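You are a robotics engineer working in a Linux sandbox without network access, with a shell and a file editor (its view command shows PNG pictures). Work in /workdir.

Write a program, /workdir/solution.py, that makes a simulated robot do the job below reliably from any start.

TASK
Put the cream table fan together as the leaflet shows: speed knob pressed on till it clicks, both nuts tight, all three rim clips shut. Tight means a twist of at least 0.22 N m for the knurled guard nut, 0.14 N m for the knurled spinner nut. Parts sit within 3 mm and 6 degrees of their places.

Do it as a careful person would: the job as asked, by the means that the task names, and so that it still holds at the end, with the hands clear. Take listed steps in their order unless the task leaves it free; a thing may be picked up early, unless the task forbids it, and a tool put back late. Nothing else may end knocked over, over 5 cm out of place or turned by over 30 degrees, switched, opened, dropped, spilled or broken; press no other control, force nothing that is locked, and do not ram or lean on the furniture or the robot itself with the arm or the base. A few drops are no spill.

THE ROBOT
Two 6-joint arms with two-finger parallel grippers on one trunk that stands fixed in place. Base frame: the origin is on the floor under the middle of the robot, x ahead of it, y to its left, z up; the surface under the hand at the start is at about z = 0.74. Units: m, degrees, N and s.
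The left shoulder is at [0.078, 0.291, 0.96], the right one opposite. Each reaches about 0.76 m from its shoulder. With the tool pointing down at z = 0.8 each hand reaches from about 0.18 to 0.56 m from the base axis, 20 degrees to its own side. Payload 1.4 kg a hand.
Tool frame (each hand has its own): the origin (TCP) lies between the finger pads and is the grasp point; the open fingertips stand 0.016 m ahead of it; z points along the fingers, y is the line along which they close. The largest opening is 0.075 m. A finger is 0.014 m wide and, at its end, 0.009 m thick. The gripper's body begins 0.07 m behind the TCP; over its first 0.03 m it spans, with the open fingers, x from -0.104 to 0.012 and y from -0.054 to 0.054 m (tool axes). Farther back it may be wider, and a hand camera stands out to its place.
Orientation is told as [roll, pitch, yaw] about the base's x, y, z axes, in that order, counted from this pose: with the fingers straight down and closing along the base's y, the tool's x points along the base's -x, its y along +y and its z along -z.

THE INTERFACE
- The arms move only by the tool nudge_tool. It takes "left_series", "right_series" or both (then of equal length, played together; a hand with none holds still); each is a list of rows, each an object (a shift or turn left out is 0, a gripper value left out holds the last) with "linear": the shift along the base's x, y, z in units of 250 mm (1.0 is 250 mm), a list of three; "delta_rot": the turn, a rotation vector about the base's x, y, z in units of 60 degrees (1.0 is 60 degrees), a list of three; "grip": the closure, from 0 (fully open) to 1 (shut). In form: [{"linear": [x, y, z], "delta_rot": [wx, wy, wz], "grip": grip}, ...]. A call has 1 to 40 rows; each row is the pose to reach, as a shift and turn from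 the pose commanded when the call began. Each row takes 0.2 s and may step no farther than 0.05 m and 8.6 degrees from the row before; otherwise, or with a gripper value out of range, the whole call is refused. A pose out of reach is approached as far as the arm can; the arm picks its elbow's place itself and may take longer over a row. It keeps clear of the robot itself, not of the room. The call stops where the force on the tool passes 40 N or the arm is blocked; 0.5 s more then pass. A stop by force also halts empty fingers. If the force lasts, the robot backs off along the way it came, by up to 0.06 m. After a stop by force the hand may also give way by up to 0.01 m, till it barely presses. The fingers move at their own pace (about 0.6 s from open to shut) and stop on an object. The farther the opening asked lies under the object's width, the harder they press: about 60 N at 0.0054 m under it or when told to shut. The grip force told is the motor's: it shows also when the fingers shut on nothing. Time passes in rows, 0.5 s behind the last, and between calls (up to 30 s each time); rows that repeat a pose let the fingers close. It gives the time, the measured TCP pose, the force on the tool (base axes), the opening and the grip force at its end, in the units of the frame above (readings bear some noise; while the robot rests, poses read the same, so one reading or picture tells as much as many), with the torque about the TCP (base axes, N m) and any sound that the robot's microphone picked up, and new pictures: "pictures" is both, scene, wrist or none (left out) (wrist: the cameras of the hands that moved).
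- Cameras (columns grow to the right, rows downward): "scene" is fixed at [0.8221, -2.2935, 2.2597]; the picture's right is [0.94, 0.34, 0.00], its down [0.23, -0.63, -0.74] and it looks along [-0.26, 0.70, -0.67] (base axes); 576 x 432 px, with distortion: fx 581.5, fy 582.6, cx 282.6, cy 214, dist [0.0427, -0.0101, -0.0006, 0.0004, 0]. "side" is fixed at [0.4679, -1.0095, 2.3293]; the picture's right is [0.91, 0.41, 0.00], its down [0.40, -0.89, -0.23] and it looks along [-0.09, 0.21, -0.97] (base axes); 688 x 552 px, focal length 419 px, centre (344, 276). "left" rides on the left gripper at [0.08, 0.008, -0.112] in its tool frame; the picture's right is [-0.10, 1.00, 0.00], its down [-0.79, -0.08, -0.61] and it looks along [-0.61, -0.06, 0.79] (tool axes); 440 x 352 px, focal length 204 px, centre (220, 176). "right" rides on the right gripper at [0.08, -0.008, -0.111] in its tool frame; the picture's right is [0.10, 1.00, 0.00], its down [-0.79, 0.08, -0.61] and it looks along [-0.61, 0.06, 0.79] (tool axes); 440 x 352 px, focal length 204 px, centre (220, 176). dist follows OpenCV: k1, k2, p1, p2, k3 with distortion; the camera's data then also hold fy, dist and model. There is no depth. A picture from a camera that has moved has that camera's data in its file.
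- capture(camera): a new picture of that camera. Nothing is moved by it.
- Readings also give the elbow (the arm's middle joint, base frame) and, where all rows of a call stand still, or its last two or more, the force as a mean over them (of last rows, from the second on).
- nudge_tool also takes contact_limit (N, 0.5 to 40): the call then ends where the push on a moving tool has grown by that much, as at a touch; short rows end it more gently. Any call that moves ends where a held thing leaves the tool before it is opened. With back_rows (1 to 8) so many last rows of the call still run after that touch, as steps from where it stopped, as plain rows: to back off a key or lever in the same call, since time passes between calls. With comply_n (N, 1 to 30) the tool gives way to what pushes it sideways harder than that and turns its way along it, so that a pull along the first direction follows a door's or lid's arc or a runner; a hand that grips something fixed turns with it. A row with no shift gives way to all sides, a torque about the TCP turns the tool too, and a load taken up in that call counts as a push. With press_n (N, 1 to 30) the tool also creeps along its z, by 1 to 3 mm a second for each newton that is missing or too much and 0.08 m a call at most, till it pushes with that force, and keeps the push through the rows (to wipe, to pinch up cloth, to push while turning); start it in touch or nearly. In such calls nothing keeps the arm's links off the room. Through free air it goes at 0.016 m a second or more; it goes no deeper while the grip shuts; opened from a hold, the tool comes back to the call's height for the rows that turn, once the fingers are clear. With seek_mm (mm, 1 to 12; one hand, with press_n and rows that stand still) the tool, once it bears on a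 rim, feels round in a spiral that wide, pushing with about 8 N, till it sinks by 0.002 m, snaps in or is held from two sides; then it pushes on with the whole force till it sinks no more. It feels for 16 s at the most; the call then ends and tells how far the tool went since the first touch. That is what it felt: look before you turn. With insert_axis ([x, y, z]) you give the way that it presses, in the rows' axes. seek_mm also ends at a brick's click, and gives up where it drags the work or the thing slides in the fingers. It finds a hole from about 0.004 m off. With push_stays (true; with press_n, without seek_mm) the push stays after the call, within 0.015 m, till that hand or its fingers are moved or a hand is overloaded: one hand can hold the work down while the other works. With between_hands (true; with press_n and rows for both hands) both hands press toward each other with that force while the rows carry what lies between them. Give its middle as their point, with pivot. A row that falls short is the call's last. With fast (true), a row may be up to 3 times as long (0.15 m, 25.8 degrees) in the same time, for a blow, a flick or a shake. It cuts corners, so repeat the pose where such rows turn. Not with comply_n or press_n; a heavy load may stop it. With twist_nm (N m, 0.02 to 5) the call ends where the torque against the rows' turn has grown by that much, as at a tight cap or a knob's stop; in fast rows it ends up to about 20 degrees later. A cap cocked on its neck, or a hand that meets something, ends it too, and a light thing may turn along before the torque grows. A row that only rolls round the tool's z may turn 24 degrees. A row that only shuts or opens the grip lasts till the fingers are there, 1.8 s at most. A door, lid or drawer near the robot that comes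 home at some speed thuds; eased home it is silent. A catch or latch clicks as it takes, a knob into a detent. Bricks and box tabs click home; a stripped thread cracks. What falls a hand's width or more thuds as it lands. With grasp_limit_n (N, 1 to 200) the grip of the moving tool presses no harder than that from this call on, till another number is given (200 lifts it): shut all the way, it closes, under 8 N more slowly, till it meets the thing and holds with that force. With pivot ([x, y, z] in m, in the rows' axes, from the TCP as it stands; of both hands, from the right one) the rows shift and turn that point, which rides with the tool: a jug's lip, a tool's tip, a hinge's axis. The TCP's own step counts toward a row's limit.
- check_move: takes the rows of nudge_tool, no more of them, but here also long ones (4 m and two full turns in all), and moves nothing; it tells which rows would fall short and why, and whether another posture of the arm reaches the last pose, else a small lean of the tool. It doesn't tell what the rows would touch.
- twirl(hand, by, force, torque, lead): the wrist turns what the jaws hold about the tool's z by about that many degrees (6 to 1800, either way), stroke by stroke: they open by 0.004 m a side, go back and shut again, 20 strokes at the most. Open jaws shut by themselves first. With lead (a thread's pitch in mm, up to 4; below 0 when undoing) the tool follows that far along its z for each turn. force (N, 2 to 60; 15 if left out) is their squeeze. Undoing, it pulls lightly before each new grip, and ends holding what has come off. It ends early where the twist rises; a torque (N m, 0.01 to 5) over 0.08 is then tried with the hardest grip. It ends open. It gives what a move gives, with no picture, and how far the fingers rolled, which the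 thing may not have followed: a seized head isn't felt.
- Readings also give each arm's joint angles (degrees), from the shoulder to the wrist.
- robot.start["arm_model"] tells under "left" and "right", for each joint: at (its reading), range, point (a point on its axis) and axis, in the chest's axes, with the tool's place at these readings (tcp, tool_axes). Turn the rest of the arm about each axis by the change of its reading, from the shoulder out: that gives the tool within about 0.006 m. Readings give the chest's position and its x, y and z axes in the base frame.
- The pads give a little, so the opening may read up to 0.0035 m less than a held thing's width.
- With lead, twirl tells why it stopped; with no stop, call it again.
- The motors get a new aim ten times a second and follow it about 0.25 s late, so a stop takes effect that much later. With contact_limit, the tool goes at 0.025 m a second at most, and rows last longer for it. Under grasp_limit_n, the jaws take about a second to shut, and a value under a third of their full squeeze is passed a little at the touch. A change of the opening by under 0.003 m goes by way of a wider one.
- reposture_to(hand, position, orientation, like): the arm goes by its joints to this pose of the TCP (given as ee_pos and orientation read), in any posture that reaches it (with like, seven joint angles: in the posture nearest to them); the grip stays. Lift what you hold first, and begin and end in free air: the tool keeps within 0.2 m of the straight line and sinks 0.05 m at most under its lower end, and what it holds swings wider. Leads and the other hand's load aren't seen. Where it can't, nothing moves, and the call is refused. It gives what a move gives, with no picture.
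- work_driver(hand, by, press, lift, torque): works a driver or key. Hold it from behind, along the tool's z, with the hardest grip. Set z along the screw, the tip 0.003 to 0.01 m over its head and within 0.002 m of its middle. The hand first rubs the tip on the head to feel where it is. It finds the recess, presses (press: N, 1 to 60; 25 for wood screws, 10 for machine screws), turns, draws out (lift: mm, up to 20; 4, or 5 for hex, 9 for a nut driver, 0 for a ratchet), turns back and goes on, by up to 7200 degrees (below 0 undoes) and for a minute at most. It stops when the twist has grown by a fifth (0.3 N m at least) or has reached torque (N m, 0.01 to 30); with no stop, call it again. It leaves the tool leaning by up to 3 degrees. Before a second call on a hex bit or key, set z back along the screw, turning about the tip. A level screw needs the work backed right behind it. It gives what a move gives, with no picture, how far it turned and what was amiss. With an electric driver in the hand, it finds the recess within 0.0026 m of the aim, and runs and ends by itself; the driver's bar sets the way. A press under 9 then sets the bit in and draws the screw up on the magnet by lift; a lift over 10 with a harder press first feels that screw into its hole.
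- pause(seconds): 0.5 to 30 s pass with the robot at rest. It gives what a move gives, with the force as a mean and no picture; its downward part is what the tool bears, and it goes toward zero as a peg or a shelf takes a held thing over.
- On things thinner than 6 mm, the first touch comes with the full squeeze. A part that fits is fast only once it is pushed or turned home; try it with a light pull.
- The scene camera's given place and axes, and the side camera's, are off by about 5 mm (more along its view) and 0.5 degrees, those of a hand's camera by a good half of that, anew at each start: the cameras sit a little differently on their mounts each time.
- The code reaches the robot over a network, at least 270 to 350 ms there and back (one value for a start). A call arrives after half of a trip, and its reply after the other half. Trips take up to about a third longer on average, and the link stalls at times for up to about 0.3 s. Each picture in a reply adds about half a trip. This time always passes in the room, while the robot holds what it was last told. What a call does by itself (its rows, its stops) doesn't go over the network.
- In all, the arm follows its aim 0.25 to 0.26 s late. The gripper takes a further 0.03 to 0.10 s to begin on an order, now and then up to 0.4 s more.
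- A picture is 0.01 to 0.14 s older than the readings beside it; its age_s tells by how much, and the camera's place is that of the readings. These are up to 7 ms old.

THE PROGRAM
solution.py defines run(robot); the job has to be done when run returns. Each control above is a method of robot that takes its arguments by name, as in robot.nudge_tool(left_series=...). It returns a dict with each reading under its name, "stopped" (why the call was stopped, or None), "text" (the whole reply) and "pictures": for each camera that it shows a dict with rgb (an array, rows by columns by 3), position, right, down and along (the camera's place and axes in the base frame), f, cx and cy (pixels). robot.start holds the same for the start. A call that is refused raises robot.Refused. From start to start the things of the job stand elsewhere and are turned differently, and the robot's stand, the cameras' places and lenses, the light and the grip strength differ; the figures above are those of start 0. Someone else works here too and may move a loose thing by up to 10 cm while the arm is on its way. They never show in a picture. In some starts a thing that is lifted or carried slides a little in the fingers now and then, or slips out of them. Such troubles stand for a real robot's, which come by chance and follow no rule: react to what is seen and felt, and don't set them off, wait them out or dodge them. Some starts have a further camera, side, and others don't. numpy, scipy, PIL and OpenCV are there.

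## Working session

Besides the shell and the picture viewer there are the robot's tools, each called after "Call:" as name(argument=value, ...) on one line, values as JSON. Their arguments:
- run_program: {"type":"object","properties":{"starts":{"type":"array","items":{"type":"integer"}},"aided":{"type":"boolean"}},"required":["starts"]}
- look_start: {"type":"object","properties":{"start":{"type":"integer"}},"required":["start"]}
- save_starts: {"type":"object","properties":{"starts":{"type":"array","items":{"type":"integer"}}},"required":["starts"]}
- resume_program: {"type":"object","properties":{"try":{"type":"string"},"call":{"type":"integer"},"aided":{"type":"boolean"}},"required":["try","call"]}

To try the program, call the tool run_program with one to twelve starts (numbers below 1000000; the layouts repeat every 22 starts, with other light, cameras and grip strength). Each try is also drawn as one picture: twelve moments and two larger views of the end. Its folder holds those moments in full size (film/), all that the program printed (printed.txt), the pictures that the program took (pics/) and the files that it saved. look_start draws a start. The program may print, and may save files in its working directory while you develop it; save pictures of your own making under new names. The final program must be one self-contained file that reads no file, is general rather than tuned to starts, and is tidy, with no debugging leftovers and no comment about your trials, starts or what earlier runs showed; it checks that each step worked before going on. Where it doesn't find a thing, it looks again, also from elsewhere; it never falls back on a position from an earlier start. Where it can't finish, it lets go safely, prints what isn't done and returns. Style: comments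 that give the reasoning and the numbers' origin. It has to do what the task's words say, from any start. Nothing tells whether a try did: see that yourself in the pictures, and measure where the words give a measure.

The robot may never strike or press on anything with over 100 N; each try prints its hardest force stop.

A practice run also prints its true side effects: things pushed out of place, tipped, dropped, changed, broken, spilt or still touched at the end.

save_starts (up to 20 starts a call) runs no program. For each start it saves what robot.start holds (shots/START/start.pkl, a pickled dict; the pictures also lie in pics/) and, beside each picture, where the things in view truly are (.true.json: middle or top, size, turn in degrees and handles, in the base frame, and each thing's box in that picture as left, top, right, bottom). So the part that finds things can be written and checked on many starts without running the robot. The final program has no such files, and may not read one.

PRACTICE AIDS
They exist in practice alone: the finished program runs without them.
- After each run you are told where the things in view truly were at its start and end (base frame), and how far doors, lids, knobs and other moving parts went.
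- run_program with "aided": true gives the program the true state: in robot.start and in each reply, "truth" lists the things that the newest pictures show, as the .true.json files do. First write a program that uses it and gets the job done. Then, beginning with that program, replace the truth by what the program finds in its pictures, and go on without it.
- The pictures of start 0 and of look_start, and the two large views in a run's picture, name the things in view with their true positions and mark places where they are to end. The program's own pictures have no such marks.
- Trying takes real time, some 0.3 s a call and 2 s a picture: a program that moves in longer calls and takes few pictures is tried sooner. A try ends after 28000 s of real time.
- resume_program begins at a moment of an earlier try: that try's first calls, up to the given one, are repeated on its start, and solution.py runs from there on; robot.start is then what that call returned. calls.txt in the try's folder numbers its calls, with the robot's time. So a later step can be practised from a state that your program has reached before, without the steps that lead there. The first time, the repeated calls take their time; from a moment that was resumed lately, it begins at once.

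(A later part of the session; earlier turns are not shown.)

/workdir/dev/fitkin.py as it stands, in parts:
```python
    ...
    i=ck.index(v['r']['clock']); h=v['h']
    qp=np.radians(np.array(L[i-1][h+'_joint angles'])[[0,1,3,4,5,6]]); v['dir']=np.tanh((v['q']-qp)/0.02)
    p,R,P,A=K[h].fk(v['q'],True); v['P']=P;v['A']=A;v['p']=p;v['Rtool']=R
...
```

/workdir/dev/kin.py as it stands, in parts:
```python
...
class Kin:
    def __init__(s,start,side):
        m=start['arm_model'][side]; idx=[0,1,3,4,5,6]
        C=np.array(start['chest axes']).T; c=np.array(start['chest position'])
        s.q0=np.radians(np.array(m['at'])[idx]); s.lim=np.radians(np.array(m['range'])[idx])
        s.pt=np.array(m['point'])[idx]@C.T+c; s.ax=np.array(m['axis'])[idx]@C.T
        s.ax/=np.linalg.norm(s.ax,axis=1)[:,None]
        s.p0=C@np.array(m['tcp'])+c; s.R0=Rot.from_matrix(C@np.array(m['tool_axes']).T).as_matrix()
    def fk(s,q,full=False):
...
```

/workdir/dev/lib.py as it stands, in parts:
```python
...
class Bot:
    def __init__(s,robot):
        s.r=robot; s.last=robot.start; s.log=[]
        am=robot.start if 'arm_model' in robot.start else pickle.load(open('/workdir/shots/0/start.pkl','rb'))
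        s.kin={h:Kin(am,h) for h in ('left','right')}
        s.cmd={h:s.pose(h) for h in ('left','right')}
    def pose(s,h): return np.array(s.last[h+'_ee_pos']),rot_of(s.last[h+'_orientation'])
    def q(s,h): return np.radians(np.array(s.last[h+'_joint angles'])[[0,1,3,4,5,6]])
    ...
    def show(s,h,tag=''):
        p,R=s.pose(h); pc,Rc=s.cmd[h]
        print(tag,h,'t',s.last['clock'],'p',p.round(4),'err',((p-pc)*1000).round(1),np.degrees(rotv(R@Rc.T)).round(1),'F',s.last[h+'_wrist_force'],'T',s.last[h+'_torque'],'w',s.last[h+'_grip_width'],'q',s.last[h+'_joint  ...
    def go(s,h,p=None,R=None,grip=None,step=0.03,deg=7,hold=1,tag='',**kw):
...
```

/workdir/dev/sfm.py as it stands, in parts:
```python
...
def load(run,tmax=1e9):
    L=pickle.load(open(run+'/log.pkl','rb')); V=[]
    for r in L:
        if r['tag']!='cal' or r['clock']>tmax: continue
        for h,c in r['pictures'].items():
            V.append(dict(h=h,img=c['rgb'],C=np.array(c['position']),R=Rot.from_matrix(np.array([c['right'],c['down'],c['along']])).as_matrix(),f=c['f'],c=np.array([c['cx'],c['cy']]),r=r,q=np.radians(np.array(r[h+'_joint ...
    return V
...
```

View /workdir/pics/a.png

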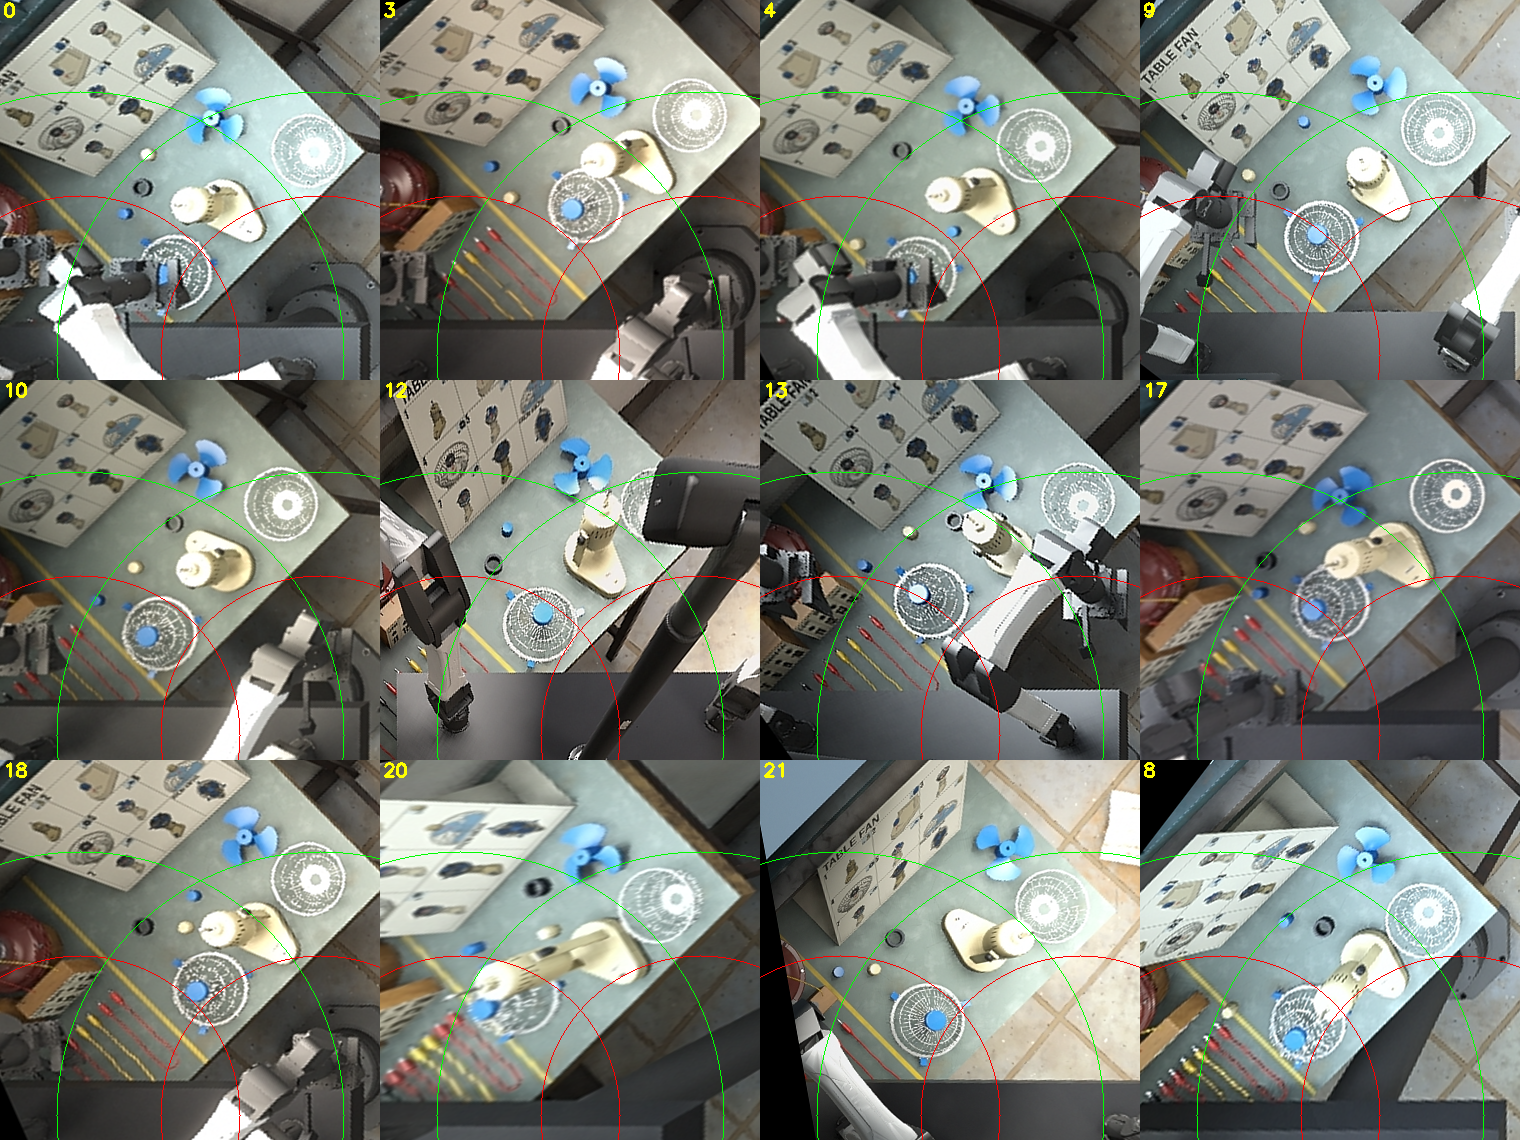

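```bash
mkdir -p /workdir/src; cd /workdir; cat > src/a_base.py <<'EOF'
import cv2
import numpy as np
import scipy.sparse as sparse
from scipy.sparse.linalg import spsolve
from scipy.spatial.transform import Rotation

HANDS = ("left", "right")
UP = np.array([0.0, 0.0, 1.0])
TABLE = 0.74                        # height of the bench, from the task
DOWN = np.diag([-1.0, 1.0, -1.0])   # tool axes at orientation [0, 0, 0]
OPEN = 0.075                        # widest opening of the fingers
REAL_JOINTS = [0, 1, 3, 4, 5, 6]    # the readings list a third joint that does not move


class Trouble(Exception):
    """A step that cannot be done."""


# ---------------------------------------------------------------- geometry

def norm(v):
    return np.linalg.norm(v, axis=-1)


def unit(v):
    return np.asarray(v) / np.maximum(norm(v), 1e-12)[..., None]


def turn(rotvec):
    """Rotation matrices of rotation vectors (radians)."""
    rotvec = np.asarray(rotvec, float)
    return Rotation.from_rotvec(rotvec.reshape(-1, 3)).as_matrix().reshape(rotvec.shape + (3,))


def rotvec(R):
    return Rotation.from_matrix(np.reshape(R, (-1, 3, 3))).as_rotvec().reshape(np.shape(R)[:-1])


def about(axis, degrees):
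    return turn(np.radians(degrees)[..., None] * np.asarray(axis, float))


def spin(degrees):
    return about(UP, np.asarray(degrees, float))


def inverse(R):
    return np.swapaxes(R, -1, -2)


def apply(R, v):
    return np.einsum("...ij,...j->...i", R, v)


def wrap(degrees, period=360.0):
    return (degrees + period / 2) % period - period / 2


def bearing(v):
    v = np.asarray(v)
    return np.degrees(np.arctan2(v[..., 1], v[..., 0]))


def heading(degrees):
    a = np.radians(degrees)
    return np.stack([np.cos(a), np.sin(a), np.zeros_like(a)], -1)


def angle_about(axis, u, v):
    """Signed angle (radians) that takes u to v round the axis."""
    return np.arctan2(np.cross(u, v) @ axis, (u * v).sum(-1) - (u @ axis) * (v @ axis))


def tool(azimuth, lean, roll=0.0):
    """Tool axes: fingers leaning from straight down towards an azimuth, then rolled."""
    return spin(azimuth) @ about([0, -1, 0], np.asarray(lean, float)) @ DOWN @ spin(roll)


# ---------------------------------------------------------------- arms

class Arm:
    """Kinematics of one arm, with the errors that separate its readings from the truth."""

    # Rough masses (kg) of the links behind joints 2 to 6; they only shape the sag,
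    # whose size is calibrated.
    MASSES = (1.3, 0.9, 0.4, 0.4, 0.7)
    # The 15 errors: 6 joint zeros (rad), camera shift (m) and turn (rad) on its mount,
    # sag of joints 2 to 4 (rad per N m). Their spreads follow the task's description.
    EXPECTED = np.r_[np.zeros(12), np.radians([0.055, 0.15, 0.35])]
    SPREAD = np.r_[np.radians([2, 0.6, 0.6, 2, 2, 2]), [0.004] * 3, np.radians([0.25] * 3),
                   np.radians([0.02, 0.07, 0.1])]
    # Play in the gears (rad): the upright first joint trails its motor, the wrist
    # joints hang to the side that gravity pulls them to.
    TRAIL = np.radians(0.11)
    HANG = np.radians([0, 0, 0, 0.2, 0.25, 0])

    def __init__(self, start, name):
        model = start["arm_model"][name]
        chest, origin = np.array(start["chest axes"]).T, np.array(start["chest position"])
        self.name = name
        self.home = np.radians(model["at"])[REAL_JOINTS]
        self.limits = np.radians(model["range"])[REAL_JOINTS]
        self.points = np.array(model["point"])[REAL_JOINTS] @ chest.T + origin
        self.axes = unit(np.array(model["axis"])[REAL_JOINTS] @ chest.T)
        self.tcp = chest @ model["tcp"] + origin
        self.frame = turn(rotvec(chest @ np.array(model["tool_axes"]).T))
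        self.shoulder = self.points[0]
        self.errors = self.EXPECTED.copy()
        self.q = self.home.copy()       # joint readings
        self.trailing = 0.0             # side of the first joint's play, -1 to 1
        self.read = self.tcp, self.frame
        self.width = OPEN

    def forward(self, q):
        """TCP, tool axes, and each joint's point and axis, for any stack of joint angles."""
        R, t = np.broadcast_to(np.eye(3), q.shape[:-1] + (3, 3)), np.zeros(q.shape[:-1] + (3,))
        points, axes = [], []
        for i in range(6):
            points.append(R @ self.points[i] + t)
            axes.append(R @ self.axes[i])
            R = R @ turn((q[..., i] - self.home[i])[..., None] * self.axes[i])
            t = points[-1] - R @ self.points[i]
        return R @ self.tcp + t, R @ self.frame, np.stack(points, -2), np.stack(axes, -2)

    def solve(self, p, R):
        """Joint angles (elbow up) for any stack of poses; NaN where out of reach.

        Joints 2 to 4 are parallel and joints 5 and 6 meet in a point that lies in the
        arm's plane, so the angles follow one after the other."""
        P, A = self.points, self.axes
        normal, z0 = A[1], self.frame[:, 2]
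        wrist0 = P[5] + A[5] * ((P[4] - P[5]) @ A[5])
        wrist = p + R @ (self.frame.T @ (wrist0 - self.tcp))
        d1 = angle_about(A[0], P[1] - P[0] + np.cross(normal, UP), wrist - P[0])
        undo = turn(-d1[..., None] * A[0])
        wrist, R = apply(undo, wrist - P[0]) + P[0], undo @ R
        side = np.sign(np.cross(normal, z0) @ A[4])
        pitch = angle_about(normal, A[4], side * np.cross(normal, R[..., 2]))
        pitched = turn(pitch[..., None] * normal)
        R = inverse(pitched) @ R
        d5 = angle_about(A[4], z0, R[..., 2])
        d6 = angle_about(A[5], self.frame[:, 0], apply(turn(-d5[..., None] * A[4]), R[..., 0]))
        span = wrist + pitched @ (P[3] - wrist0) - P[1]
        upper, fore = P[2] - P[1], P[3] - P[2]
        bend = (norm(span) ** 2 - upper @ upper - fore @ fore) / (2 * norm(upper) * norm(fore))
        d3 = np.arccos(np.clip(bend, -1, 1)) - angle_about(normal, upper, fore)
        d2 = angle_about(normal, upper + turn(d3[..., None] * normal) @ fore, span)
        q = self.home + np.stack([d1, d2, d3, pitch - d2 - d3, d5, d6], -1)
        middle = self.limits.mean(1)
        q = middle + wrap(q - middle, 2 * np.pi)
        return np.where((np.abs(bend) < 1)[..., None], q, np.nan)

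    def margin(self, q):
        """Degrees from the nearest joint limit (-99 where out of reach)."""
        room = np.degrees(np.minimum(q - self.limits[:, 0], self.limits[:, 1] - q))
        return np.nan_to_num(room.min(-1), nan=-99.0)

    def weight(self, q):
        """Torque of gravity about each joint."""
        _, R, P, A = self.forward(q)
        middles = ((P[..., 1, :] + P[..., 2, :]) / 2, (P[..., 2, :] + P[..., 3, :]) / 2,
                   P[..., 3, :], P[..., 4, :], P[..., 5, :] + 0.03 * R[..., 2])
        torque = np.zeros(q.shape)
        for link, (middle, mass) in enumerate(zip(middles, self.MASSES), 1):
            moment = np.cross(middle[..., None, :] - P, -9.8 * mass * UP)
            torque[..., :link + 1] += (moment * A).sum(-1)[..., :link + 1]
        return torque

    def bias(self, q, trailing=0.0):
        """What the true joint angles have beyond the readings q."""
        torque = self.weight(q)
        bias = self.errors[:6] + self.HANG * np.tanh(torque / 0.1)
        bias[..., 0] -= self.TRAIL * trailing
        bias[..., 1:4] += self.errors[12:] * torque[..., 1:4]
        return bias

    def correct(self, q, trailing, p, R):
        """True pose of something on the hand that is read at p, R."""
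        p0, R0 = self.forward(q)[:2]
        p1, R1 = self.forward(q + self.bias(q, trailing))[:2]
        return p1 + R1 @ R0.T @ (p - p0), R1 @ R0.T @ R

    def note(self, reply):
        """Take over the readings of a reply."""
        self.read = (np.array(reply[self.name + "_ee_pos"]),
                     Rotation.from_euler("xyz", reply[self.name + "_orientation"], degrees=True).as_matrix() @ DOWN)
        q = np.radians(reply[self.name + "_joint angles"])[REAL_JOINTS]
        finer = self.solve(*self.read)  # the pose is told more finely than the angles
        if np.abs(finer - q).max() < 0.02:
            q = finer
        self.trailing = float(np.clip(self.trailing + (q[0] - self.q[0]) / self.TRAIL, -1, 1))
        self.q = q
        self.width = reply[self.name + "_grip_width"]
        self.force = np.array(reply[self.name + "_wrist_force"])
        self.torque = np.array(reply[self.name + "_torque"])

    def pose(self):
        """True pose of the tool."""
        return self.correct(self.q, self.trailing, *self.read)

    def joints(self):
        """True joint angles."""
        return self.q + self.bias(self.q, self.trailing)

    def reading_for(self, q):
        """The poses that are read when the true joint angles are q."""
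        return self.forward(q - self.bias(q - self.errors[:6], self.trailing))[:2]


# ---------------------------------------------------------------- cameras

class View:
    """A picture of a hand's camera, with the camera's true place."""

    def __init__(self, arm, picture):
        self.arm, self.q, self.trailing = arm, arm.q.copy(), arm.trailing
        self.width, self.read_tool = arm.width, arm.read
        self.rgb = np.asarray(picture["rgb"])[..., :3]
        self.f = picture["f"]
        # The data count from a pixel's corner, the arrays from its middle.
        self.centre = np.array([picture["cx"], picture["cy"]]) - 0.5
        axes = np.array([picture["right"], picture["down"], picture["along"]]).T
        self.read = np.array(picture["position"], float), turn(rotvec(axes))
        self.place()

    def modelled(self):
        p, R = self.arm.correct(self.q, self.trailing, *self.read)
        hand = R @ self.read[1].T @ self.read_tool[1]
        return p + hand @ self.arm.errors[6:9], turn(hand @ self.arm.errors[9:12]) @ R

    def place(self):
        self.p, self.R = self.modelled()
        self.tool = self.arm.correct(self.q, self.trailing, *self.read_tool)

    def project(self, points):
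        local = (points - self.p) @ self.R
        return self.f * local[..., :2] / np.maximum(local[..., 2:], 1e-3) + self.centre

    def rays(self, pixels):
        flat = (np.asarray(pixels, float) - self.centre) / self.f
        return unit(np.concatenate([flat, np.ones_like(flat[..., :1])], -1) @ self.R.T)

    def on_plane(self, pixels, z):
        rays = self.rays(pixels)
        return self.p + rays * ((z - self.p[2]) / rays[..., 2:])
EOF
cat > src/b_calib.py <<'EOF'


# ---------------------------------------------------------------- calibration
# The readings lie degrees off the truth, mostly by constant errors of the joints' zeros.
# These are found by asking that every spot of the room that several pictures show be one
# point in space (a bundle adjustment).

def find_spots(view):
    """Store the picture's SIFT spots, leaving out the gripper, which rides with the camera."""
    mask = (~gripper_mask(view, 8)).astype(np.uint8)
    grey = cv2.cvtColor(view.rgb, cv2.COLOR_RGB2GRAY)
    spots, looks = cv2.SIFT_create(1500, contrastThreshold=0.012).detectAndCompute(grey, mask)
    if looks is None:
        spots, looks = [], np.ones((0, 128), np.float32)
    # OpenCV's doubled first octave shifts the spots by a quarter pixel.
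    view.spots = (np.array([s.pt for s in spots]).reshape(-1, 2) - 0.25 - view.centre) / view.f
    view.looks = np.sqrt(looks / looks.sum(1, keepdims=True))


def match_spots(a, b, slack):
    """Index pairs of spots that look alike and whose rays meet within the slack (rad)."""
    if min(len(a.spots), len(b.spots)) < 10 or a.R[:, 2] @ b.R[:, 2] < 0.3:
        return []
    likeness = a.looks @ b.looks.T
    first, best = np.arange(len(likeness)), likeness.argmax(1)
    two = np.sqrt(np.maximum(2 + 2 * np.partition(-likeness, 1, axis=1)[:, :2], 0))
    good = (two[:, 0] < 0.8 * two[:, 1]) & (likeness.argmax(0)[best] == first)
    i, j = first[good], best[good]
    ray_a, ray_b = (v.rays(v.spots[k] * v.f + v.centre) for v, k in ((a, i), (b, j)))
    line = unit(b.p - a.p)
    off = np.abs((np.cross(line, ray_a) * ray_b).sum(1))
    good = off < slack * np.maximum(norm(np.cross(line, ray_a)), norm(np.cross(line, ray_b)))
    i, j = i[good], j[good]
    if slack > 0.05:    # too loose to sort out false pairs: these must agree among themselves
        if len(i) < 14:
            return []
        agree = cv2.findEssentialMat(a.spots[i], b.spots[j], np.eye(3), cv2.RANSAC, 0.99, 0.8 / a.f)[1]
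        if agree is None or agree.sum() < 14:
            return []
        i, j = i[agree[:, 0] > 0], j[agree[:, 0] > 0]
    return list(zip(i, j))


def link_spots(views, slack):
    """Points in space, and for each sighting its view, its point and its place in the picture."""
    parent = {}

    def root(key):
        while parent.setdefault(key, key) != key:
            key = parent[key]
        return key

    for a in range(len(views)):
        for b in range(a):
            for i, j in match_spots(views[a], views[b], slack):
                parent[root((a, i))] = root((b, j))
    tracks = {}
    for key in list(parent):
        tracks.setdefault(root(key), []).append(key)
    points, sightings = [], []
    for track in tracks.values():
        if len({v for v, _ in track}) < len(track):
            continue
        eyes = np.array([views[v].p for v, _ in track])
        rays = unit(np.array([views[v].R @ np.r_[views[v].spots[i], 1] for v, i in track]))
        across = np.eye(3) - rays[:, :, None] * rays[:, None, :]
        point = np.linalg.solve(across.sum(0) + 1e-9 * np.eye(3), apply(across, eyes).sum(0))
        depth = ((point - eyes) * rays).sum(1)
        if depth.min() > 0.12 and depth.max() < 5 and (norm(apply(across, point - eyes)) / depth).max() < slack:
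            sightings += [(v, len(points), *views[v].spots[i]) for v, i in track]
            points.append(point)
    return np.array(points), np.array(sightings)


def adjust(arms, views, points, sightings, tolerances):
    """Gauss-Newton on the arms' errors, the cameras' places and the points.

    The tolerance (pixels) beyond which a sighting loses its weight shrinks round by round."""
    seen_in, seen = sightings[:, 0].astype(int), sightings[:, 1].astype(int)
    count, f = len(views), views[0].f
    first_point, first_error = 6 * count, 6 * count + 3 * len(points)
    size = first_error + 15 * len(arms)
    # What the model cannot explain of a camera's place: about 0.7 mm and 0.12 degrees.
    trust = 1 / np.r_[[0.0007] * 3, np.radians([0.12] * 3)]

    def misfit(view):
        p, R = view.modelled()
        return trust * np.r_[view.p - p, rotvec(view.R @ R.T)]

    for tolerance in tolerances:
        axes = np.array([v.R for v in views])[seen_in]
        offset = points[seen] - np.array([v.p for v in views])[seen_in]
        local = apply(inverse(axes), offset)
        depth = np.maximum(local[:, 2:], 0.02)
        residual = f * (local[:, :2] / depth - sightings[:, 2:])
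        weight = 1 / (0.4 * np.sqrt(1 + (norm(residual) / tolerance) ** 2))    # spots are good to 0.4 px
        slope = np.concatenate([np.broadcast_to(np.eye(2), (len(local), 2, 2)),
                                -(local[:, :2] / depth)[..., None]], 2)
        by_point = (f * weight / depth[:, 0])[:, None, None] * slope @ inverse(axes)
        values = np.concatenate([-by_point, np.cross(by_point, offset[:, None]), by_point], 2)
        columns = np.c_[6 * seen_in[:, None] + np.arange(6), first_point + 3 * seen[:, None] + np.arange(3)]
        blocks = [sparse.csr_matrix((values.ravel(), np.repeat(columns, 2, 0).ravel(),
                                     9 * np.arange(2 * len(local) + 1)), (2 * len(local), size))]
        residuals = [(residual * weight[:, None]).ravel()]
        for k, view in enumerate(views):
            base = first_error + 15 * arms.index(view.arm)
            block = sparse.lil_matrix((6, size))
            block[:, 6 * k:6 * k + 6] = np.diag(trust)
            block[:, base:base + 15] = -trust[:, None] * camera_slopes(view)
            blocks.append(block)
            residuals.append(misfit(view))
        for k, arm in enumerate(arms):
            blocks.append(sparse.diags(1 / arm.SPREAD, first_error + 15 * k, (15, size)))
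            residuals.append((arm.errors - arm.EXPECTED) / arm.SPREAD)
        J = sparse.vstack(blocks).tocsr()
        step = -spsolve((J.T @ J + 10 * sparse.identity(size)).tocsc(), J.T @ np.concatenate(residuals))
        for view, change in zip(views, step[:first_point].reshape(-1, 6)):
            view.p, view.R = view.p + change[:3], turn(change[3:]) @ view.R
        points += step[first_point:first_error].reshape(-1, 3)
        for arm, change in zip(arms, step[first_error:].reshape(-1, 15)):
            arm.errors += change
    return norm(residual)


def camera_slopes(view):
    """How each of the arm's 15 errors shifts and turns the camera."""
    _, hand, points, axes = view.arm.forward(view.q + view.arm.errors[:6])
    slopes = np.zeros((6, 15))
    slopes[:, :6] = np.c_[np.cross(axes, view.p - points), axes].T
    slopes[:3, 6:9] = slopes[3:, 9:12] = hand
    slopes[:, 12:] = slopes[:, 1:4] * view.arm.weight(view.q)[1:4]
    return slopes


def calibrate(arms, views, rough):
    """Fit the arms' errors to the views; returns the points of the room that were found."""
    for view in views:
        if not hasattr(view, "spots"):
            find_spots(view)
    # At first the cameras may be 6 degrees off each; after that a pair of rays must nearly meet.
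    rounds = [(0.2, np.geomspace(15, 0.8, 10))] * rough + [(0.012, np.geomspace(1.5, 0.5, 5))]
    for slack, tolerances in rounds:
        points, sightings = link_spots(views, slack)
        if len(points) < 100:
            raise Trouble("the pictures have too little in common to calibrate the arms")
        misses = adjust(arms, views, points, sightings, tolerances)
    for view in views:
        view.tool = view.arm.correct(view.q, view.trailing, *view.read_tool)
    return points[np.bincount(sightings[misses < 0.8, 1].astype(int), minlength=len(points)) >= 3]


def gripper_mask(view, grow):
    mask = np.zeros(view.rgb.shape[:2], np.uint8)
    mask[225:, 50:400] = 1
    for poly in ([(165, 135), (180, 160), (180, 260), (60, 260)], [(272, 135), (260, 160), (260, 260), (395, 260)]):
        cv2.fillConvexPoly(mask, np.array(poly, np.int32), 1)
    return cv2.dilate(mask, np.ones((2 * grow + 1,) * 2)) > 0
EOF
cat > dev/mk.py <<'EOF'
import glob
def source(): return ''.join(open(f).read() for f in sorted(glob.glob('/workdir/src/*.py')))
if __name__=='__main__': open('/workdir/dev/core.py','w').write(source())
EOF
python3 dev/mk.py; cat > /tmp/t.py <<'EOF'
import sys,pickle,time; sys.path.insert(0,'/workdir/dev')
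from core import *
np.set_printoptions(linewidth=200,suppress=True,precision=2)
print(np.array([np.r_[(s:=pickle.load(open(f'/workdir/shots/{i}/start.pkl','rb')))['left_ee_pos'],s['right_ee_pos'],s['chest position'],s['pictures']['left']['f']] for i in range(0,40,4)]))
s=pickle.load(open('/workdir/shots/1/start.pkl','rb'))
L=pickle.load(open('/workdir/runs/005_start1/log.pkl','rb'))
a=Arm(s,'left'); q=a.home+np.random.default_rng(0).normal(size=(5,6))*0.3
print(np.degrees(a.solve(*a.forward(q)[:2])-q).max(), np.degrees(Arm(s,'right').solve(*Arm(s,'right').forward(q)[:2])-q).max())
for sel in (slice(0,None,3),slice(1,None,3),slice(2,None,3)):
  arms=[Arm(s,h) for h in HANDS]; V=[]
  for r in L[:-1]:
    for a in arms:
        a.note(r)
        if r['tag']=='cal' and a.name in r['pictures']: V.append(View(a,r['pictures'][a.name]))
  t=time.time(); P=calibrate(arms,V[sel],1); print(len(V[sel]),len(P),time.time()-t)
  for a in arms: print(np.degrees(a.errors[:6]),a.errors[6:9]*1000,np.degrees(a.errors[9:]), arms[1].correct(arms[1].solve(np.array([.45,-.05,.95]),tool(30,30)),0,np.array([.45,-.05,.95]),tool(30,30))[0]*1000 if a.name=='right' else a.correct(a.solve(np.array([.45,-.05,.95]),tool(-40,35)),0,np.array([.45,-.05,.95]),tool(30,30))[0]*1000)
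EOF
python3 /tmp/t.py
```

```text
[[  0.29   0.16   1.01   0.26  -0.09   1.01  -0.     0.     0.96 203.7 ]
 [  0.3    0.15   1.01   0.25  -0.1    1.01   0.    -0.     0.96 203.7 ]
 [  0.29   0.16   1.01   0.27  -0.45   1.01  -0.    -0.     0.96 203.7 ]
 [  0.24   0.49   1.01   0.28  -0.43   1.01   0.    -0.     0.96 203.7 ]
 [  0.26   0.46   1.01   0.3   -0.14   1.01   0.    -0.     0.96 203.7 ]
 [  0.27   0.45   1.01   0.29  -0.17   1.01  -0.     0.     0.96 203.7 ]
 [  0.26   0.47   1.01   0.31  -0.13   1.01   0.     0.     0.96 203.7 ]
 [  0.3    0.14   1.01   0.27  -0.45   1.01  -0.     0.     0.96 203.7 ]
 [  0.28   0.18   1.01   0.26  -0.1    1.01  -0.    -0.     0.96 203.7 ]
 [  0.26   0.46   1.01   0.26  -0.46   1.01   0.    -0.     0.96 203.7 ]]
0.0059656371075426555 0.006350613088103826
27 428 21.878780364990234
[ 1.98  0.15 -0.13 -1.25  2.18 -1.89] [-5.23 -0.71  4.66] [0.15 0.1  0.04 0.06 0.11 0.36] [443.43 -58.05 942.1 ]
[-1.32  0.72 -0.27  1.81 -0.6  -2.38] [ 1.78  0.95 -1.69] [ 0.22 -0.31 -0.06  0.04  0.15  0.37] [445.16 -65.48 935.54]
27 457 22.83034038543701
[ 1.84  0.31 -0.34 -1.26  2.11 -1.95] [-4.91 -0.99  5.03] [0.14 0.11 0.03 0.05 0.14 0.38] [444.34 -57.42 941.51]
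[-1.33  0.57 -0.3   2.   -0.7  -2.48] [1.48 0.81 0.57] [ 0.26 -0.2  -0.04  0.05  0.14  0.35] [444.98 -65.5  936.31]
26 393 12.702008724212646
[ 2.05  0.19 -0.15 -1.18  2.25 -1.87] [-4.84 -0.63  5.53] [0.16 0.05 0.04 0.05 0.12 0.33] [442.92 -58.24 941.85]
[-1.15  0.54 -0.08  1.75 -0.64 -2.31] [ 1.3  -0.13 -0.34] [ 0.2  -0.21 -0.03  0.05  0.15  0.38] [444.04 -64.49 935.45]
```

```bash
cd /workdir; cat > /tmp/t.py <<'EOF'
import sys,pickle,time; sys.path.insert(0,'/workdir/dev')
from core import *
np.set_printoptions(linewidth=200,suppress=True,precision=2)
s=pickle.load(open('/workdir/shots/1/start.pkl','rb'))
L=pickle.load(open('/workdir/runs/005_start1/log.pkl','rb'))
arms=[Arm(s,h) for h in HANDS]
arms[0].errors[:12]=np.r_[np.radians([1.95,.22,-.2,-1.23,2.18,-1.9]),[-.005,-.0008,.005],np.radians([.15,.09,.04])]
arms[1].errors[:12]=np.r_[np.radians([-1.27,.6,-.22,1.85,-.65,-2.39]),[.0015,.0005,-.0005],np.radians([.22,-.24,-.04])]
ims=[]
for r in L:
    if 'clock' in r:
        for a in arms: a.note(r)
    if r['tag']!='grip': continue
    v=View(arms[0],r['pictures']['left']); p,R=arms[1].pose(); ax=len(ims)
    # rectify on the tool's xz plane (near finger), or yz plane
    zs,xs=np.meshgrid(np.arange(-0.26,0.03,0.0004),np.arange(-0.15,0.13,0.0004),indexing='ij')
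    loc=np.stack([xs,0*xs+0.0,zs],-1) if ax==0 else np.stack([0*xs,xs,zs],-1)
    uv=v.project(p+loc@R.T).astype('f4'); im=cv2.remap(v.rgb[...,::-1],uv[...,0],uv[...,1],cv2.INTER_CUBIC); im=np.clip(255*(im/255)**0.6,0,255).astype('u1')
    for x in np.arange(-0.14,0.13,0.02):
        for z in np.arange(-0.26,0.03,0.02): cv2.circle(im,(int((x+.15)/.0004),int((z+.26)/.0004)),2,(0,0,255) if abs(x)>1e-6 and abs(z)>1e-6 else (0,255,0),-1)
    ims.append(im); print('eye in tool frame',R.T@(v.p-p))
cv2.imwrite('/workdir/pics/a.png',np.hstack(ims))
EOF
python3 /tmp/t.py
```

```text
eye in tool frame [ 0.02  0.33 -0.07]
eye in tool frame [-0.33  0.02 -0.07]
```

View /workdir/pics/a.png

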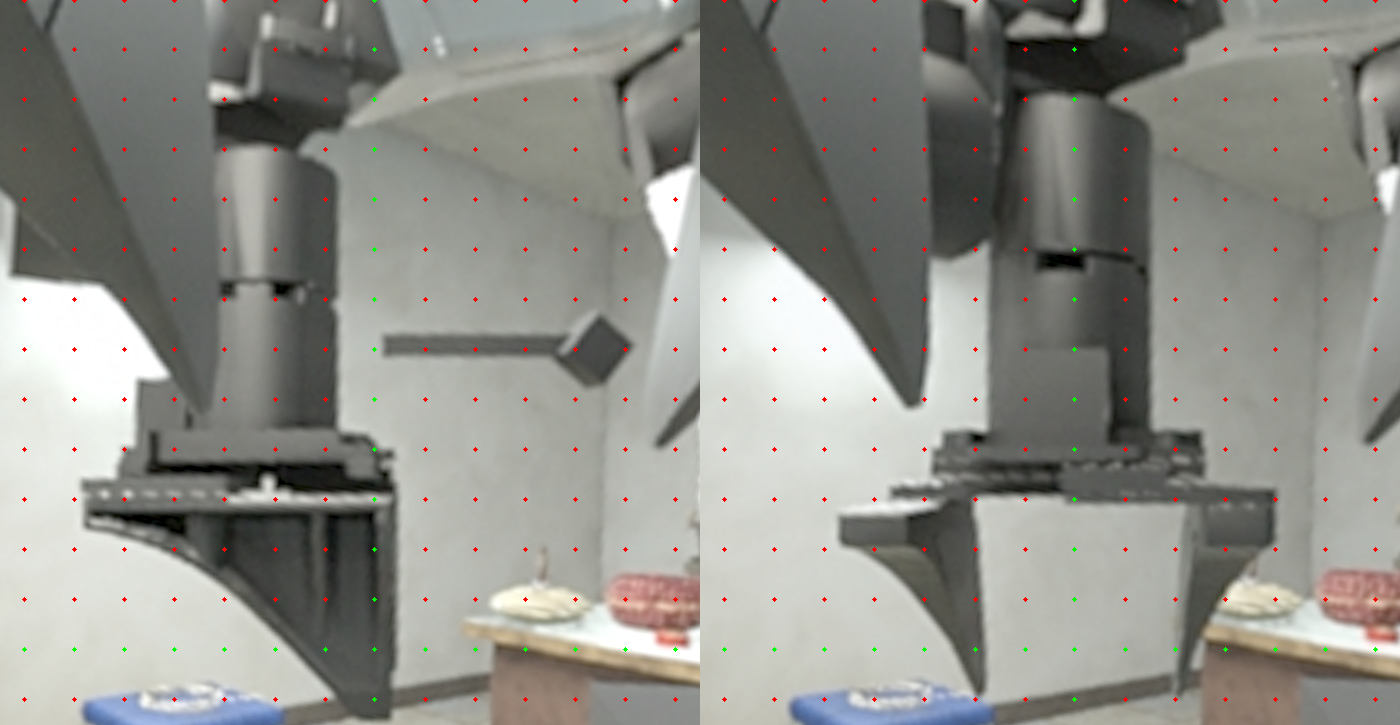

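```bash
cd /workdir; cat > src/c_move.py <<'EOF'


# ---------------------------------------------------------------- clearance

# Cross-sections of a finger: tool z, least and greatest x, thickness (from the task's
# figures and from the outline that one hand's camera sees of the other).
FINGER = np.array([[0.016, -0.008, 0.007, 0.006], [0.008, -0.015, 0.008, 0.009], [0.0, -0.021, 0.008, 0.010],
                   [-0.012, -0.031, 0.009, 0.014], [-0.025, -0.043, 0.009, 0.020], [-0.04, -0.058, 0.010, 0.030],
                   [-0.053, -0.092, 0.011, 0.038], [-0.066, -0.095, 0.012, 0.038]])
FINGER_POINTS = np.array([[x, y, z] for z, x0, x1, thick in FINGER for y in (0.0, thick)
                          for x in np.linspace(x0, x1, 2 + int((x1 - x0) / 0.014))])
# Balls (x, y, z, radius) round the gripper's body, its motor, the camera and the camera's stalk.
HAND_BALLS = np.array([[x, y, -0.078, 0.017] for x in (-0.088, -0.06, -0.032, -0.004) for y in (-0.039, -0.013, 0.013, 0.039)]
                      + [[-0.044, 0, z, 0.031] for z in (-0.105, -0.135, -0.165)]
                      + [[0.088, y, -0.12, 0.016] for y in (-0.007, 0.007)]
                      + [[x, 0, -0.121, 0.012] for x in (0.02, 0.04, 0.06)])
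FINGER_COUNT = 2 * len(FINGER_POINTS)


def arm_balls(arm, q, width):
    """Centres and radii of balls that cover the fingers (first), the hand and the arm."""
    p, R, P, _ = arm.forward(q)
    finger = FINGER_POINTS + [0, width / 2, 0]
    local = np.r_[finger, finger * [1, -1, 1], HAND_BALLS[:, :3]]
    along = np.linspace(0, 1, 6)[:, None]
    centres = np.concatenate([p[..., None, :] + local @ inverse(R), P[..., 4:5, :],
                              P[..., 3:4, :] * (1 - along) + P[..., 2:3, :] * along], -2)
    return centres, np.r_[np.zeros(FINGER_COUNT), HAND_BALLS[:, 3], 0.04, [0.045] * 6]


def cylinder(centre, radius, low, high):
    """Distance function of an upright cylinder."""
    centre = np.array(centre[:2])

    def distance(points):
        out = norm(points[..., :2] - centre) - radius
        up = np.maximum(points[..., 2] - high, low - points[..., 2])
        return np.hypot(np.maximum(out, 0), np.maximum(up, 0)) + np.minimum(np.maximum(out, up), 0)
    return distance


def box(centre, half, R=np.eye(3)):
    """Distance function of a box."""
    def distance(points):
        out = np.abs((points - centre) @ R) - half
        return norm(np.maximum(out, 0)) + np.minimum(out.max(-1), 0)
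    return distance


def bench(points):
    return points[..., 2] - TABLE


def clearance(obstacles, centres, radii):
    gap = np.full(centres.shape[:-2], 1.0)
    for distance in obstacles:
        gap = np.minimum(gap, (distance(centres) - radii).min(-1))
    return gap


def blend(start, end, shares):
    """Poses on the straight way between two poses."""
    (p0, R0), (p1, R1) = start, end
    shares = np.asarray(shares, float)[:, None]
    return p0 + shares * (p1 - p0), turn(shares * rotvec(R1 @ R0.T)) @ R0


# ---------------------------------------------------------------- motion

class Body:
    """The robot's controls, in true poses."""

    def __init__(self, robot):
        self.robot = robot
        self.arms = [Arm(robot.start, name) for name in HANDS]
        self.left, self.right = self.arms
        self.take(robot.start)

    def other(self, arm):
        return self.left if arm is self.right else self.right

    def take(self, reply):
        for arm in self.arms:
            arm.note(reply)
        self.reply = reply
        return reply

    def call(self, control, **options):
        return self.take(getattr(self.robot, control)(**options))

    def look(self, arm):
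        return View(arm, self.robot.capture(camera=arm.name)["pictures"][arm.name])

    def rows(self, arm, p, R, grip=None):
        """Rows that take the read pose to the read poses p, R."""
        rows = [{"linear": (shift / 0.25).tolist(), "delta_rot": (np.degrees(swing) / 60).tolist()}
                for shift, swing in zip(p - arm.read[0], rotvec(R @ arm.read[1].T))]
        if grip is not None:
            for row in rows:
                row["grip"] = grip
        return rows

    def play(self, arm, rows, **options):
        return self.call("nudge_tool", **{arm.name + "_series": rows}, **options)

    def follow(self, arm, path, step=0.035, swing=7.5, width=None, **options):
        """Follow a dense path of true joint angles, easing in and out; returns the last reply."""
        p, R = arm.reading_for(path)
        p, R = np.r_[[arm.read[0]], p], np.r_[[arm.read[1]], R]
        cost = np.maximum(norm(np.diff(p, axis=0)) / step, np.degrees(norm(rotvec(R[1:] @ inverse(R[:-1])))) / swing)
        cost = np.r_[0, np.cumsum(cost + 1e-9)]
        count = int(np.ceil(cost[-1])) + 1
        pace = np.r_[0.5, np.ones(count - 2), 0.5] if count > 2 else np.ones(1)
        places = np.interp(np.cumsum(pace) / pace.sum() * cost[-1], cost, np.arange(len(cost)))
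        poses = [blend((p[k], R[k]), (p[k + 1], R[k + 1]), [place - k])
                 for place, k in zip(places, np.minimum(places.astype(int), len(p) - 2))]
        p, R = np.concatenate([a for a, _ in poses]), np.concatenate([b for _, b in poses])
        grip = None if width is None else float(np.clip(1 - width / OPEN, 0, 1))
        for first in range(0, len(p), 39):
            if first:   # go on from the last row, wherever the soft arm has come to rest
                arm.read = p[first - 1], R[first - 1]
            rows = self.rows(arm, p[first:first + 39], R[first:first + 39], grip)
            reply = self.play(arm, rows + rows[-1:], **options)
            if reply["stopped"]:
                break
        return reply

    def line(self, arm, p, R=None, **options):
        """Go straight to a true pose."""
        start = arm.pose()
        path = arm.solve(*blend(start, (np.asarray(p, float), start[1] if R is None else R), np.linspace(0, 1, 21)[1:]))
        if np.isnan(path).any():
            raise Trouble(f"the {arm.name} hand cannot reach {np.round(p, 3)}")
        return self.follow(arm, path, **options)

    def settle(self, arm, p, R=None, within=0.0006, tries=6):
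        """Work off what the soft joints leave undone of a small move."""
        R = arm.pose()[1] if R is None else R
        for _ in range(tries):
            now = arm.pose()
            miss, askew = p - now[0], rotvec(R @ now[1].T)
            if norm(miss) < within and np.degrees(norm(askew)) < 1000 * within:
                break
            self.line(arm, p, R, step=0.01, swing=4)
        return norm(p - arm.pose()[0])

    def grip(self, arm, width, force=200.0):
        """Open the fingers to a width, or shut them (width 0) with a force."""
        row = {"grip": float(np.clip(1 - width / OPEN, 0, 1))}
        return self.play(arm, [row] * 3, grasp_limit_n=force)
EOF
python3 dev/mk.py
cat > dev/harness.py <<'EOF'
import pickle, numpy as np, time
np.set_printoptions(linewidth=200,suppress=True,precision=4)
class Rec:
    "wraps the robot and keeps every reply"
    def __init__(s,robot,start=None):
        s.r=robot; s.Refused=robot.Refused; s.start=dict(robot.start); s.log=[]; s.truth={}
        if 'arm_model' not in s.start: s.start['arm_model']=pickle.load(open(f'/workdir/shots/{start or 0}/start.pkl','rb'))['arm_model']
        s.keep('start',{},s.start)
    def keep(s,name,kw,r):
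        s.log.append((name,kw,dict(r)))
        t=r.get('truth') or []
        if isinstance(t,dict): t=t.get('things',[])
        for x in t: s.truth[x['name']]=x
    def __getattr__(s,name):
        def f(**kw):
            r=getattr(s.r,name)(**kw); s.keep(name,kw,r); return r
        return f
    def save(s): pickle.dump(s.log,open('log.pkl','wb'))
def extra(r):
    "the lines of a reply that are not plain readings"
    return ' | '.join(l for l in r['text'].split('\n') if not l.startswith(('left_','right_','chest','clock','left joints','right joints')))
EOF
cat > dev/survey.py <<'EOF'
from core import *
# azimuth and distance from the shoulder, height, lean's azimuth offset, lean, roll
SURVEY=[(25,0.24,1.01,0,3,0),(40,0.27,1.02,0,6,70),(12,0.27,1.02,0,6,-70),(8,0.35,1.02,0,15,0),(8,0.42,1.03,10,28,55),
        (28,0.46,1.03,-10,30,-50),(35,0.39,1.03,0,20,0),(38,0.36,1.03,40,25,0),(25,0.37,1.03,-45,25,0),(25,0.27,1.03,0,35,0),
        (22,0.48,1.04,0,40,0),(18,0.33,1.03,30,22,-80),(25,0.31,1.03,-30,22,80)]
def survey_pose(arm,row):
    az,dist,z,off,lean,roll=row; sg=-1 if arm.name=='left' else 1
    p=arm.shoulder+dist*heading(sg*az); p[2]=z
    return p,tool(sg*(az+off),lean,sg*roll)
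def joint_go(b,arm,p,R,**kw):
    q=arm.solve(p,R); return b.follow(arm,np.linspace(arm.joints(),q,30)[1:],**kw)
def park(b,arm):
    sg=1 if arm.name=='left' else -1
    joint_go(b,arm,np.array([0.26,0.38*sg,1.0]),tool(15*sg,8))
def survey(b):
    V=[]
    park(b,b.right)
    for arm in b.arms:
        for row in SURVEY:
            joint_go(b,arm,*survey_pose(arm,row)); V.append(b.look(arm))
        park(b,arm)
    return V
if __name__=='__main__':
    import pickle
    s=pickle.load(open('/workdir/shots/1/start.pkl','rb'))
    for h in HANDS:
        a=Arm(s,h); q0=a.home
        for row in SURVEY:
            q=a.solve(*survey_pose(a,row)); c,r=arm_balls(a,np.linspace(q0,q,20),0.075); q0=q
            print(np.degrees(q).round(),a.margin(q).round(),(c[...,2]-r)[:,:-6].min().round(3))
EOF
cd dev; python3 survey.py | head -13
```

```text
[25.  0. 97. 80. 90. -0.] 8.0 0.994
[31. -1. 97. 79. 89. 61.] 9.0 0.994
[ 21.  -1.  97.  79.  91. -61.] 9.0 0.999
[ 8. 14. 79. 72. 90. -0.] 16.0 1.0
[ 1. 16. 79. 59. 82. 40.] 29.0 0.996
[ 34.  24.  68.  59.  98. -36.] 29.0 0.996
[35. 19. 71. 70. 90. -0.] 18.0 0.997
[ 35.  10.  82.  69.  73. -41.] 19.0 1.012
[ 29.  13.  78.  71. 108.  46.] 17.0 1.01
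[ 25. -22. 115.  52.  90.  -0.] 36.0 1.013
[22. 20. 73. 46. 90.  0.] 42.0 1.013
[  20.   -7.  103.   65.   80. -106.] 12.0 0.999
[ 23. -12. 107.  65. 100. 106.] 12.0 0.993
```

```bash
cd /workdir; cat > solution.py <<'EOF'
import sys
sys.path.insert(0,'/workdir/dev')
from core import *
from harness import *
from survey import *
def view_pose(arm,v0,target,dist,R,uv=(220,100)):
    c=v0.read_tool[1].T@(v0.read[0]-v0.read_tool[0]); A=v0.read_tool[1].T@v0.read[1]
    d=unit(A@np.r_[(np.array(uv)-v0.centre)/v0.f,1])
    return np.array(target)-R@(c+d*dist)
def run(robot):
    robot=Rec(robot); b=Body(robot)
    V=survey(b); calibrate(b.arms,V,1)
    for a in b.arms: print(np.degrees(a.errors[:6]),a.errors[6:9]*1000,np.degrees(a.errors[9:]))
    T=robot.truth; C=lambda n:np.array(T[n]['centre'])
    yaw=T['cream table fan']['yaw']; ax=C('cream table fan')+0.03*heading(yaw+90); stem=ax-0.09*heading(yaw+90)
    at=lambda p,z:np.r_[p[:2],z]
    obs=[bench,cylinder(ax,0.045,0.7,0.9),cylinder(ax,0.06,0.7,0.85),cylinder(ax,0.015,0.7,0.945),cylinder(C('rear guard'),0.09,0.7,0.775),cylinder(C('front guard'),0.09,0.7,0.8),cylinder(stem,0.04,0.7,0.785),box(np.array([0,0,0.88]),[0.16,0.45,0.03])]
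    L,R_=b.arms
    S=[(R_,at(ax,.92),.17,20,22,0),(R_,at(ax,.92),.17,50,40,0),(R_,at(ax,.92),.16,0,62,0),(R_,at(ax,.92),.16,40,62,0),(R_,at(ax,.85),.25,30,55,0),(R_,at(stem,.78),.17,20,35,0),(R_,at(stem,.78),.17,40,42,0),(R_,at(stem,.77),.22,30,15,0),(R_,at(ax,.8),.28,60,20,0),
       (R_,C('rear guard'),.2,10,15,0),(R_,C('rear guard'),.22,-10,45,0),(R_,C('rear guard'),.24,25,30,0),(R_,C('blue propeller'),.2,15,40,0),(R_,C('blue propeller'),.2,30,40,0),
       (L,at(ax,.92),.17,-40,35,0),(L,at(ax,.92),.16,-30,62,0),(L,at(ax,.85),.25,-40,55,0),(L,at(ax,.8),.26,-40,20,0),(L,C('front guard'),.22,-45,0,0),(L,C('front guard'),.22,-70,35,0),(L,C('front guard'),.2,-90,45,0),(L,C('back rim clip'),.16,-70,40,0),
       (L,'speed knob',.16,-20,10,0),(L,'speed knob',.16,-30,40,0),(L,'knurled guard nut',.16,-20,15,0),(L,'knurled guard nut',.16,-20,40,0),(L,'knurled spinner nut',.16,-10,10,0),(L,'knurled spinner nut',.16,-30,40,0)]
    for i,(arm,t,d,az,lean,roll) in enumerate(S):
        if isinstance(t,str): t=C(t)
        if i and S[i-1][0] is not arm: b.line(R_,np.array([0.45,-0.28,1.0]),tool(0,30)); park(b,R_)
        R=tool(az,lean,roll); v0=[v for v in V if v.arm is arm][0]
        for dd in np.arange(d,d+0.1,0.01):
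            p=view_pose(arm,v0,t,dd,R); q=arm.solve(p,R)
            if arm.margin(q)>5 and clearance(obs,*arm_balls(arm,q,OPEN))>0.012: break
        else: print(i,'no pose'); continue
        q0=arm.joints(); rng=np.random.default_rng(0); best=None
        for k in range(300):
            via=(q0+q)/2+rng.normal(size=6)*0.5*min(k/60,1)
            path=np.r_[np.linspace(q0,via,25),np.linspace(via,q,25)]
            if arm.margin(path).min()>3 and clearance(obs,*arm_balls(arm,path,OPEN)).min()>0.01: best=path; break
        if best is None: print(i,'no path'); continue
        r=b.follow(arm,best[1:]); v=b.look(arm); v.tag=i; V.append(v)
        print(i,round(dd,2),((arm.pose()[0]-p)*1000).round(1),r['stopped'])
    P=calibrate(b.arms,V,0)
    for a in b.arms: print(np.degrees(a.errors[:6]),a.errors[6:9]*1000,np.degrees(a.errors[9:]))
    pickle.dump((V,P,T),open('views.pkl','wb'))
    robot.save()
EOF
```

```text
(no output)
```

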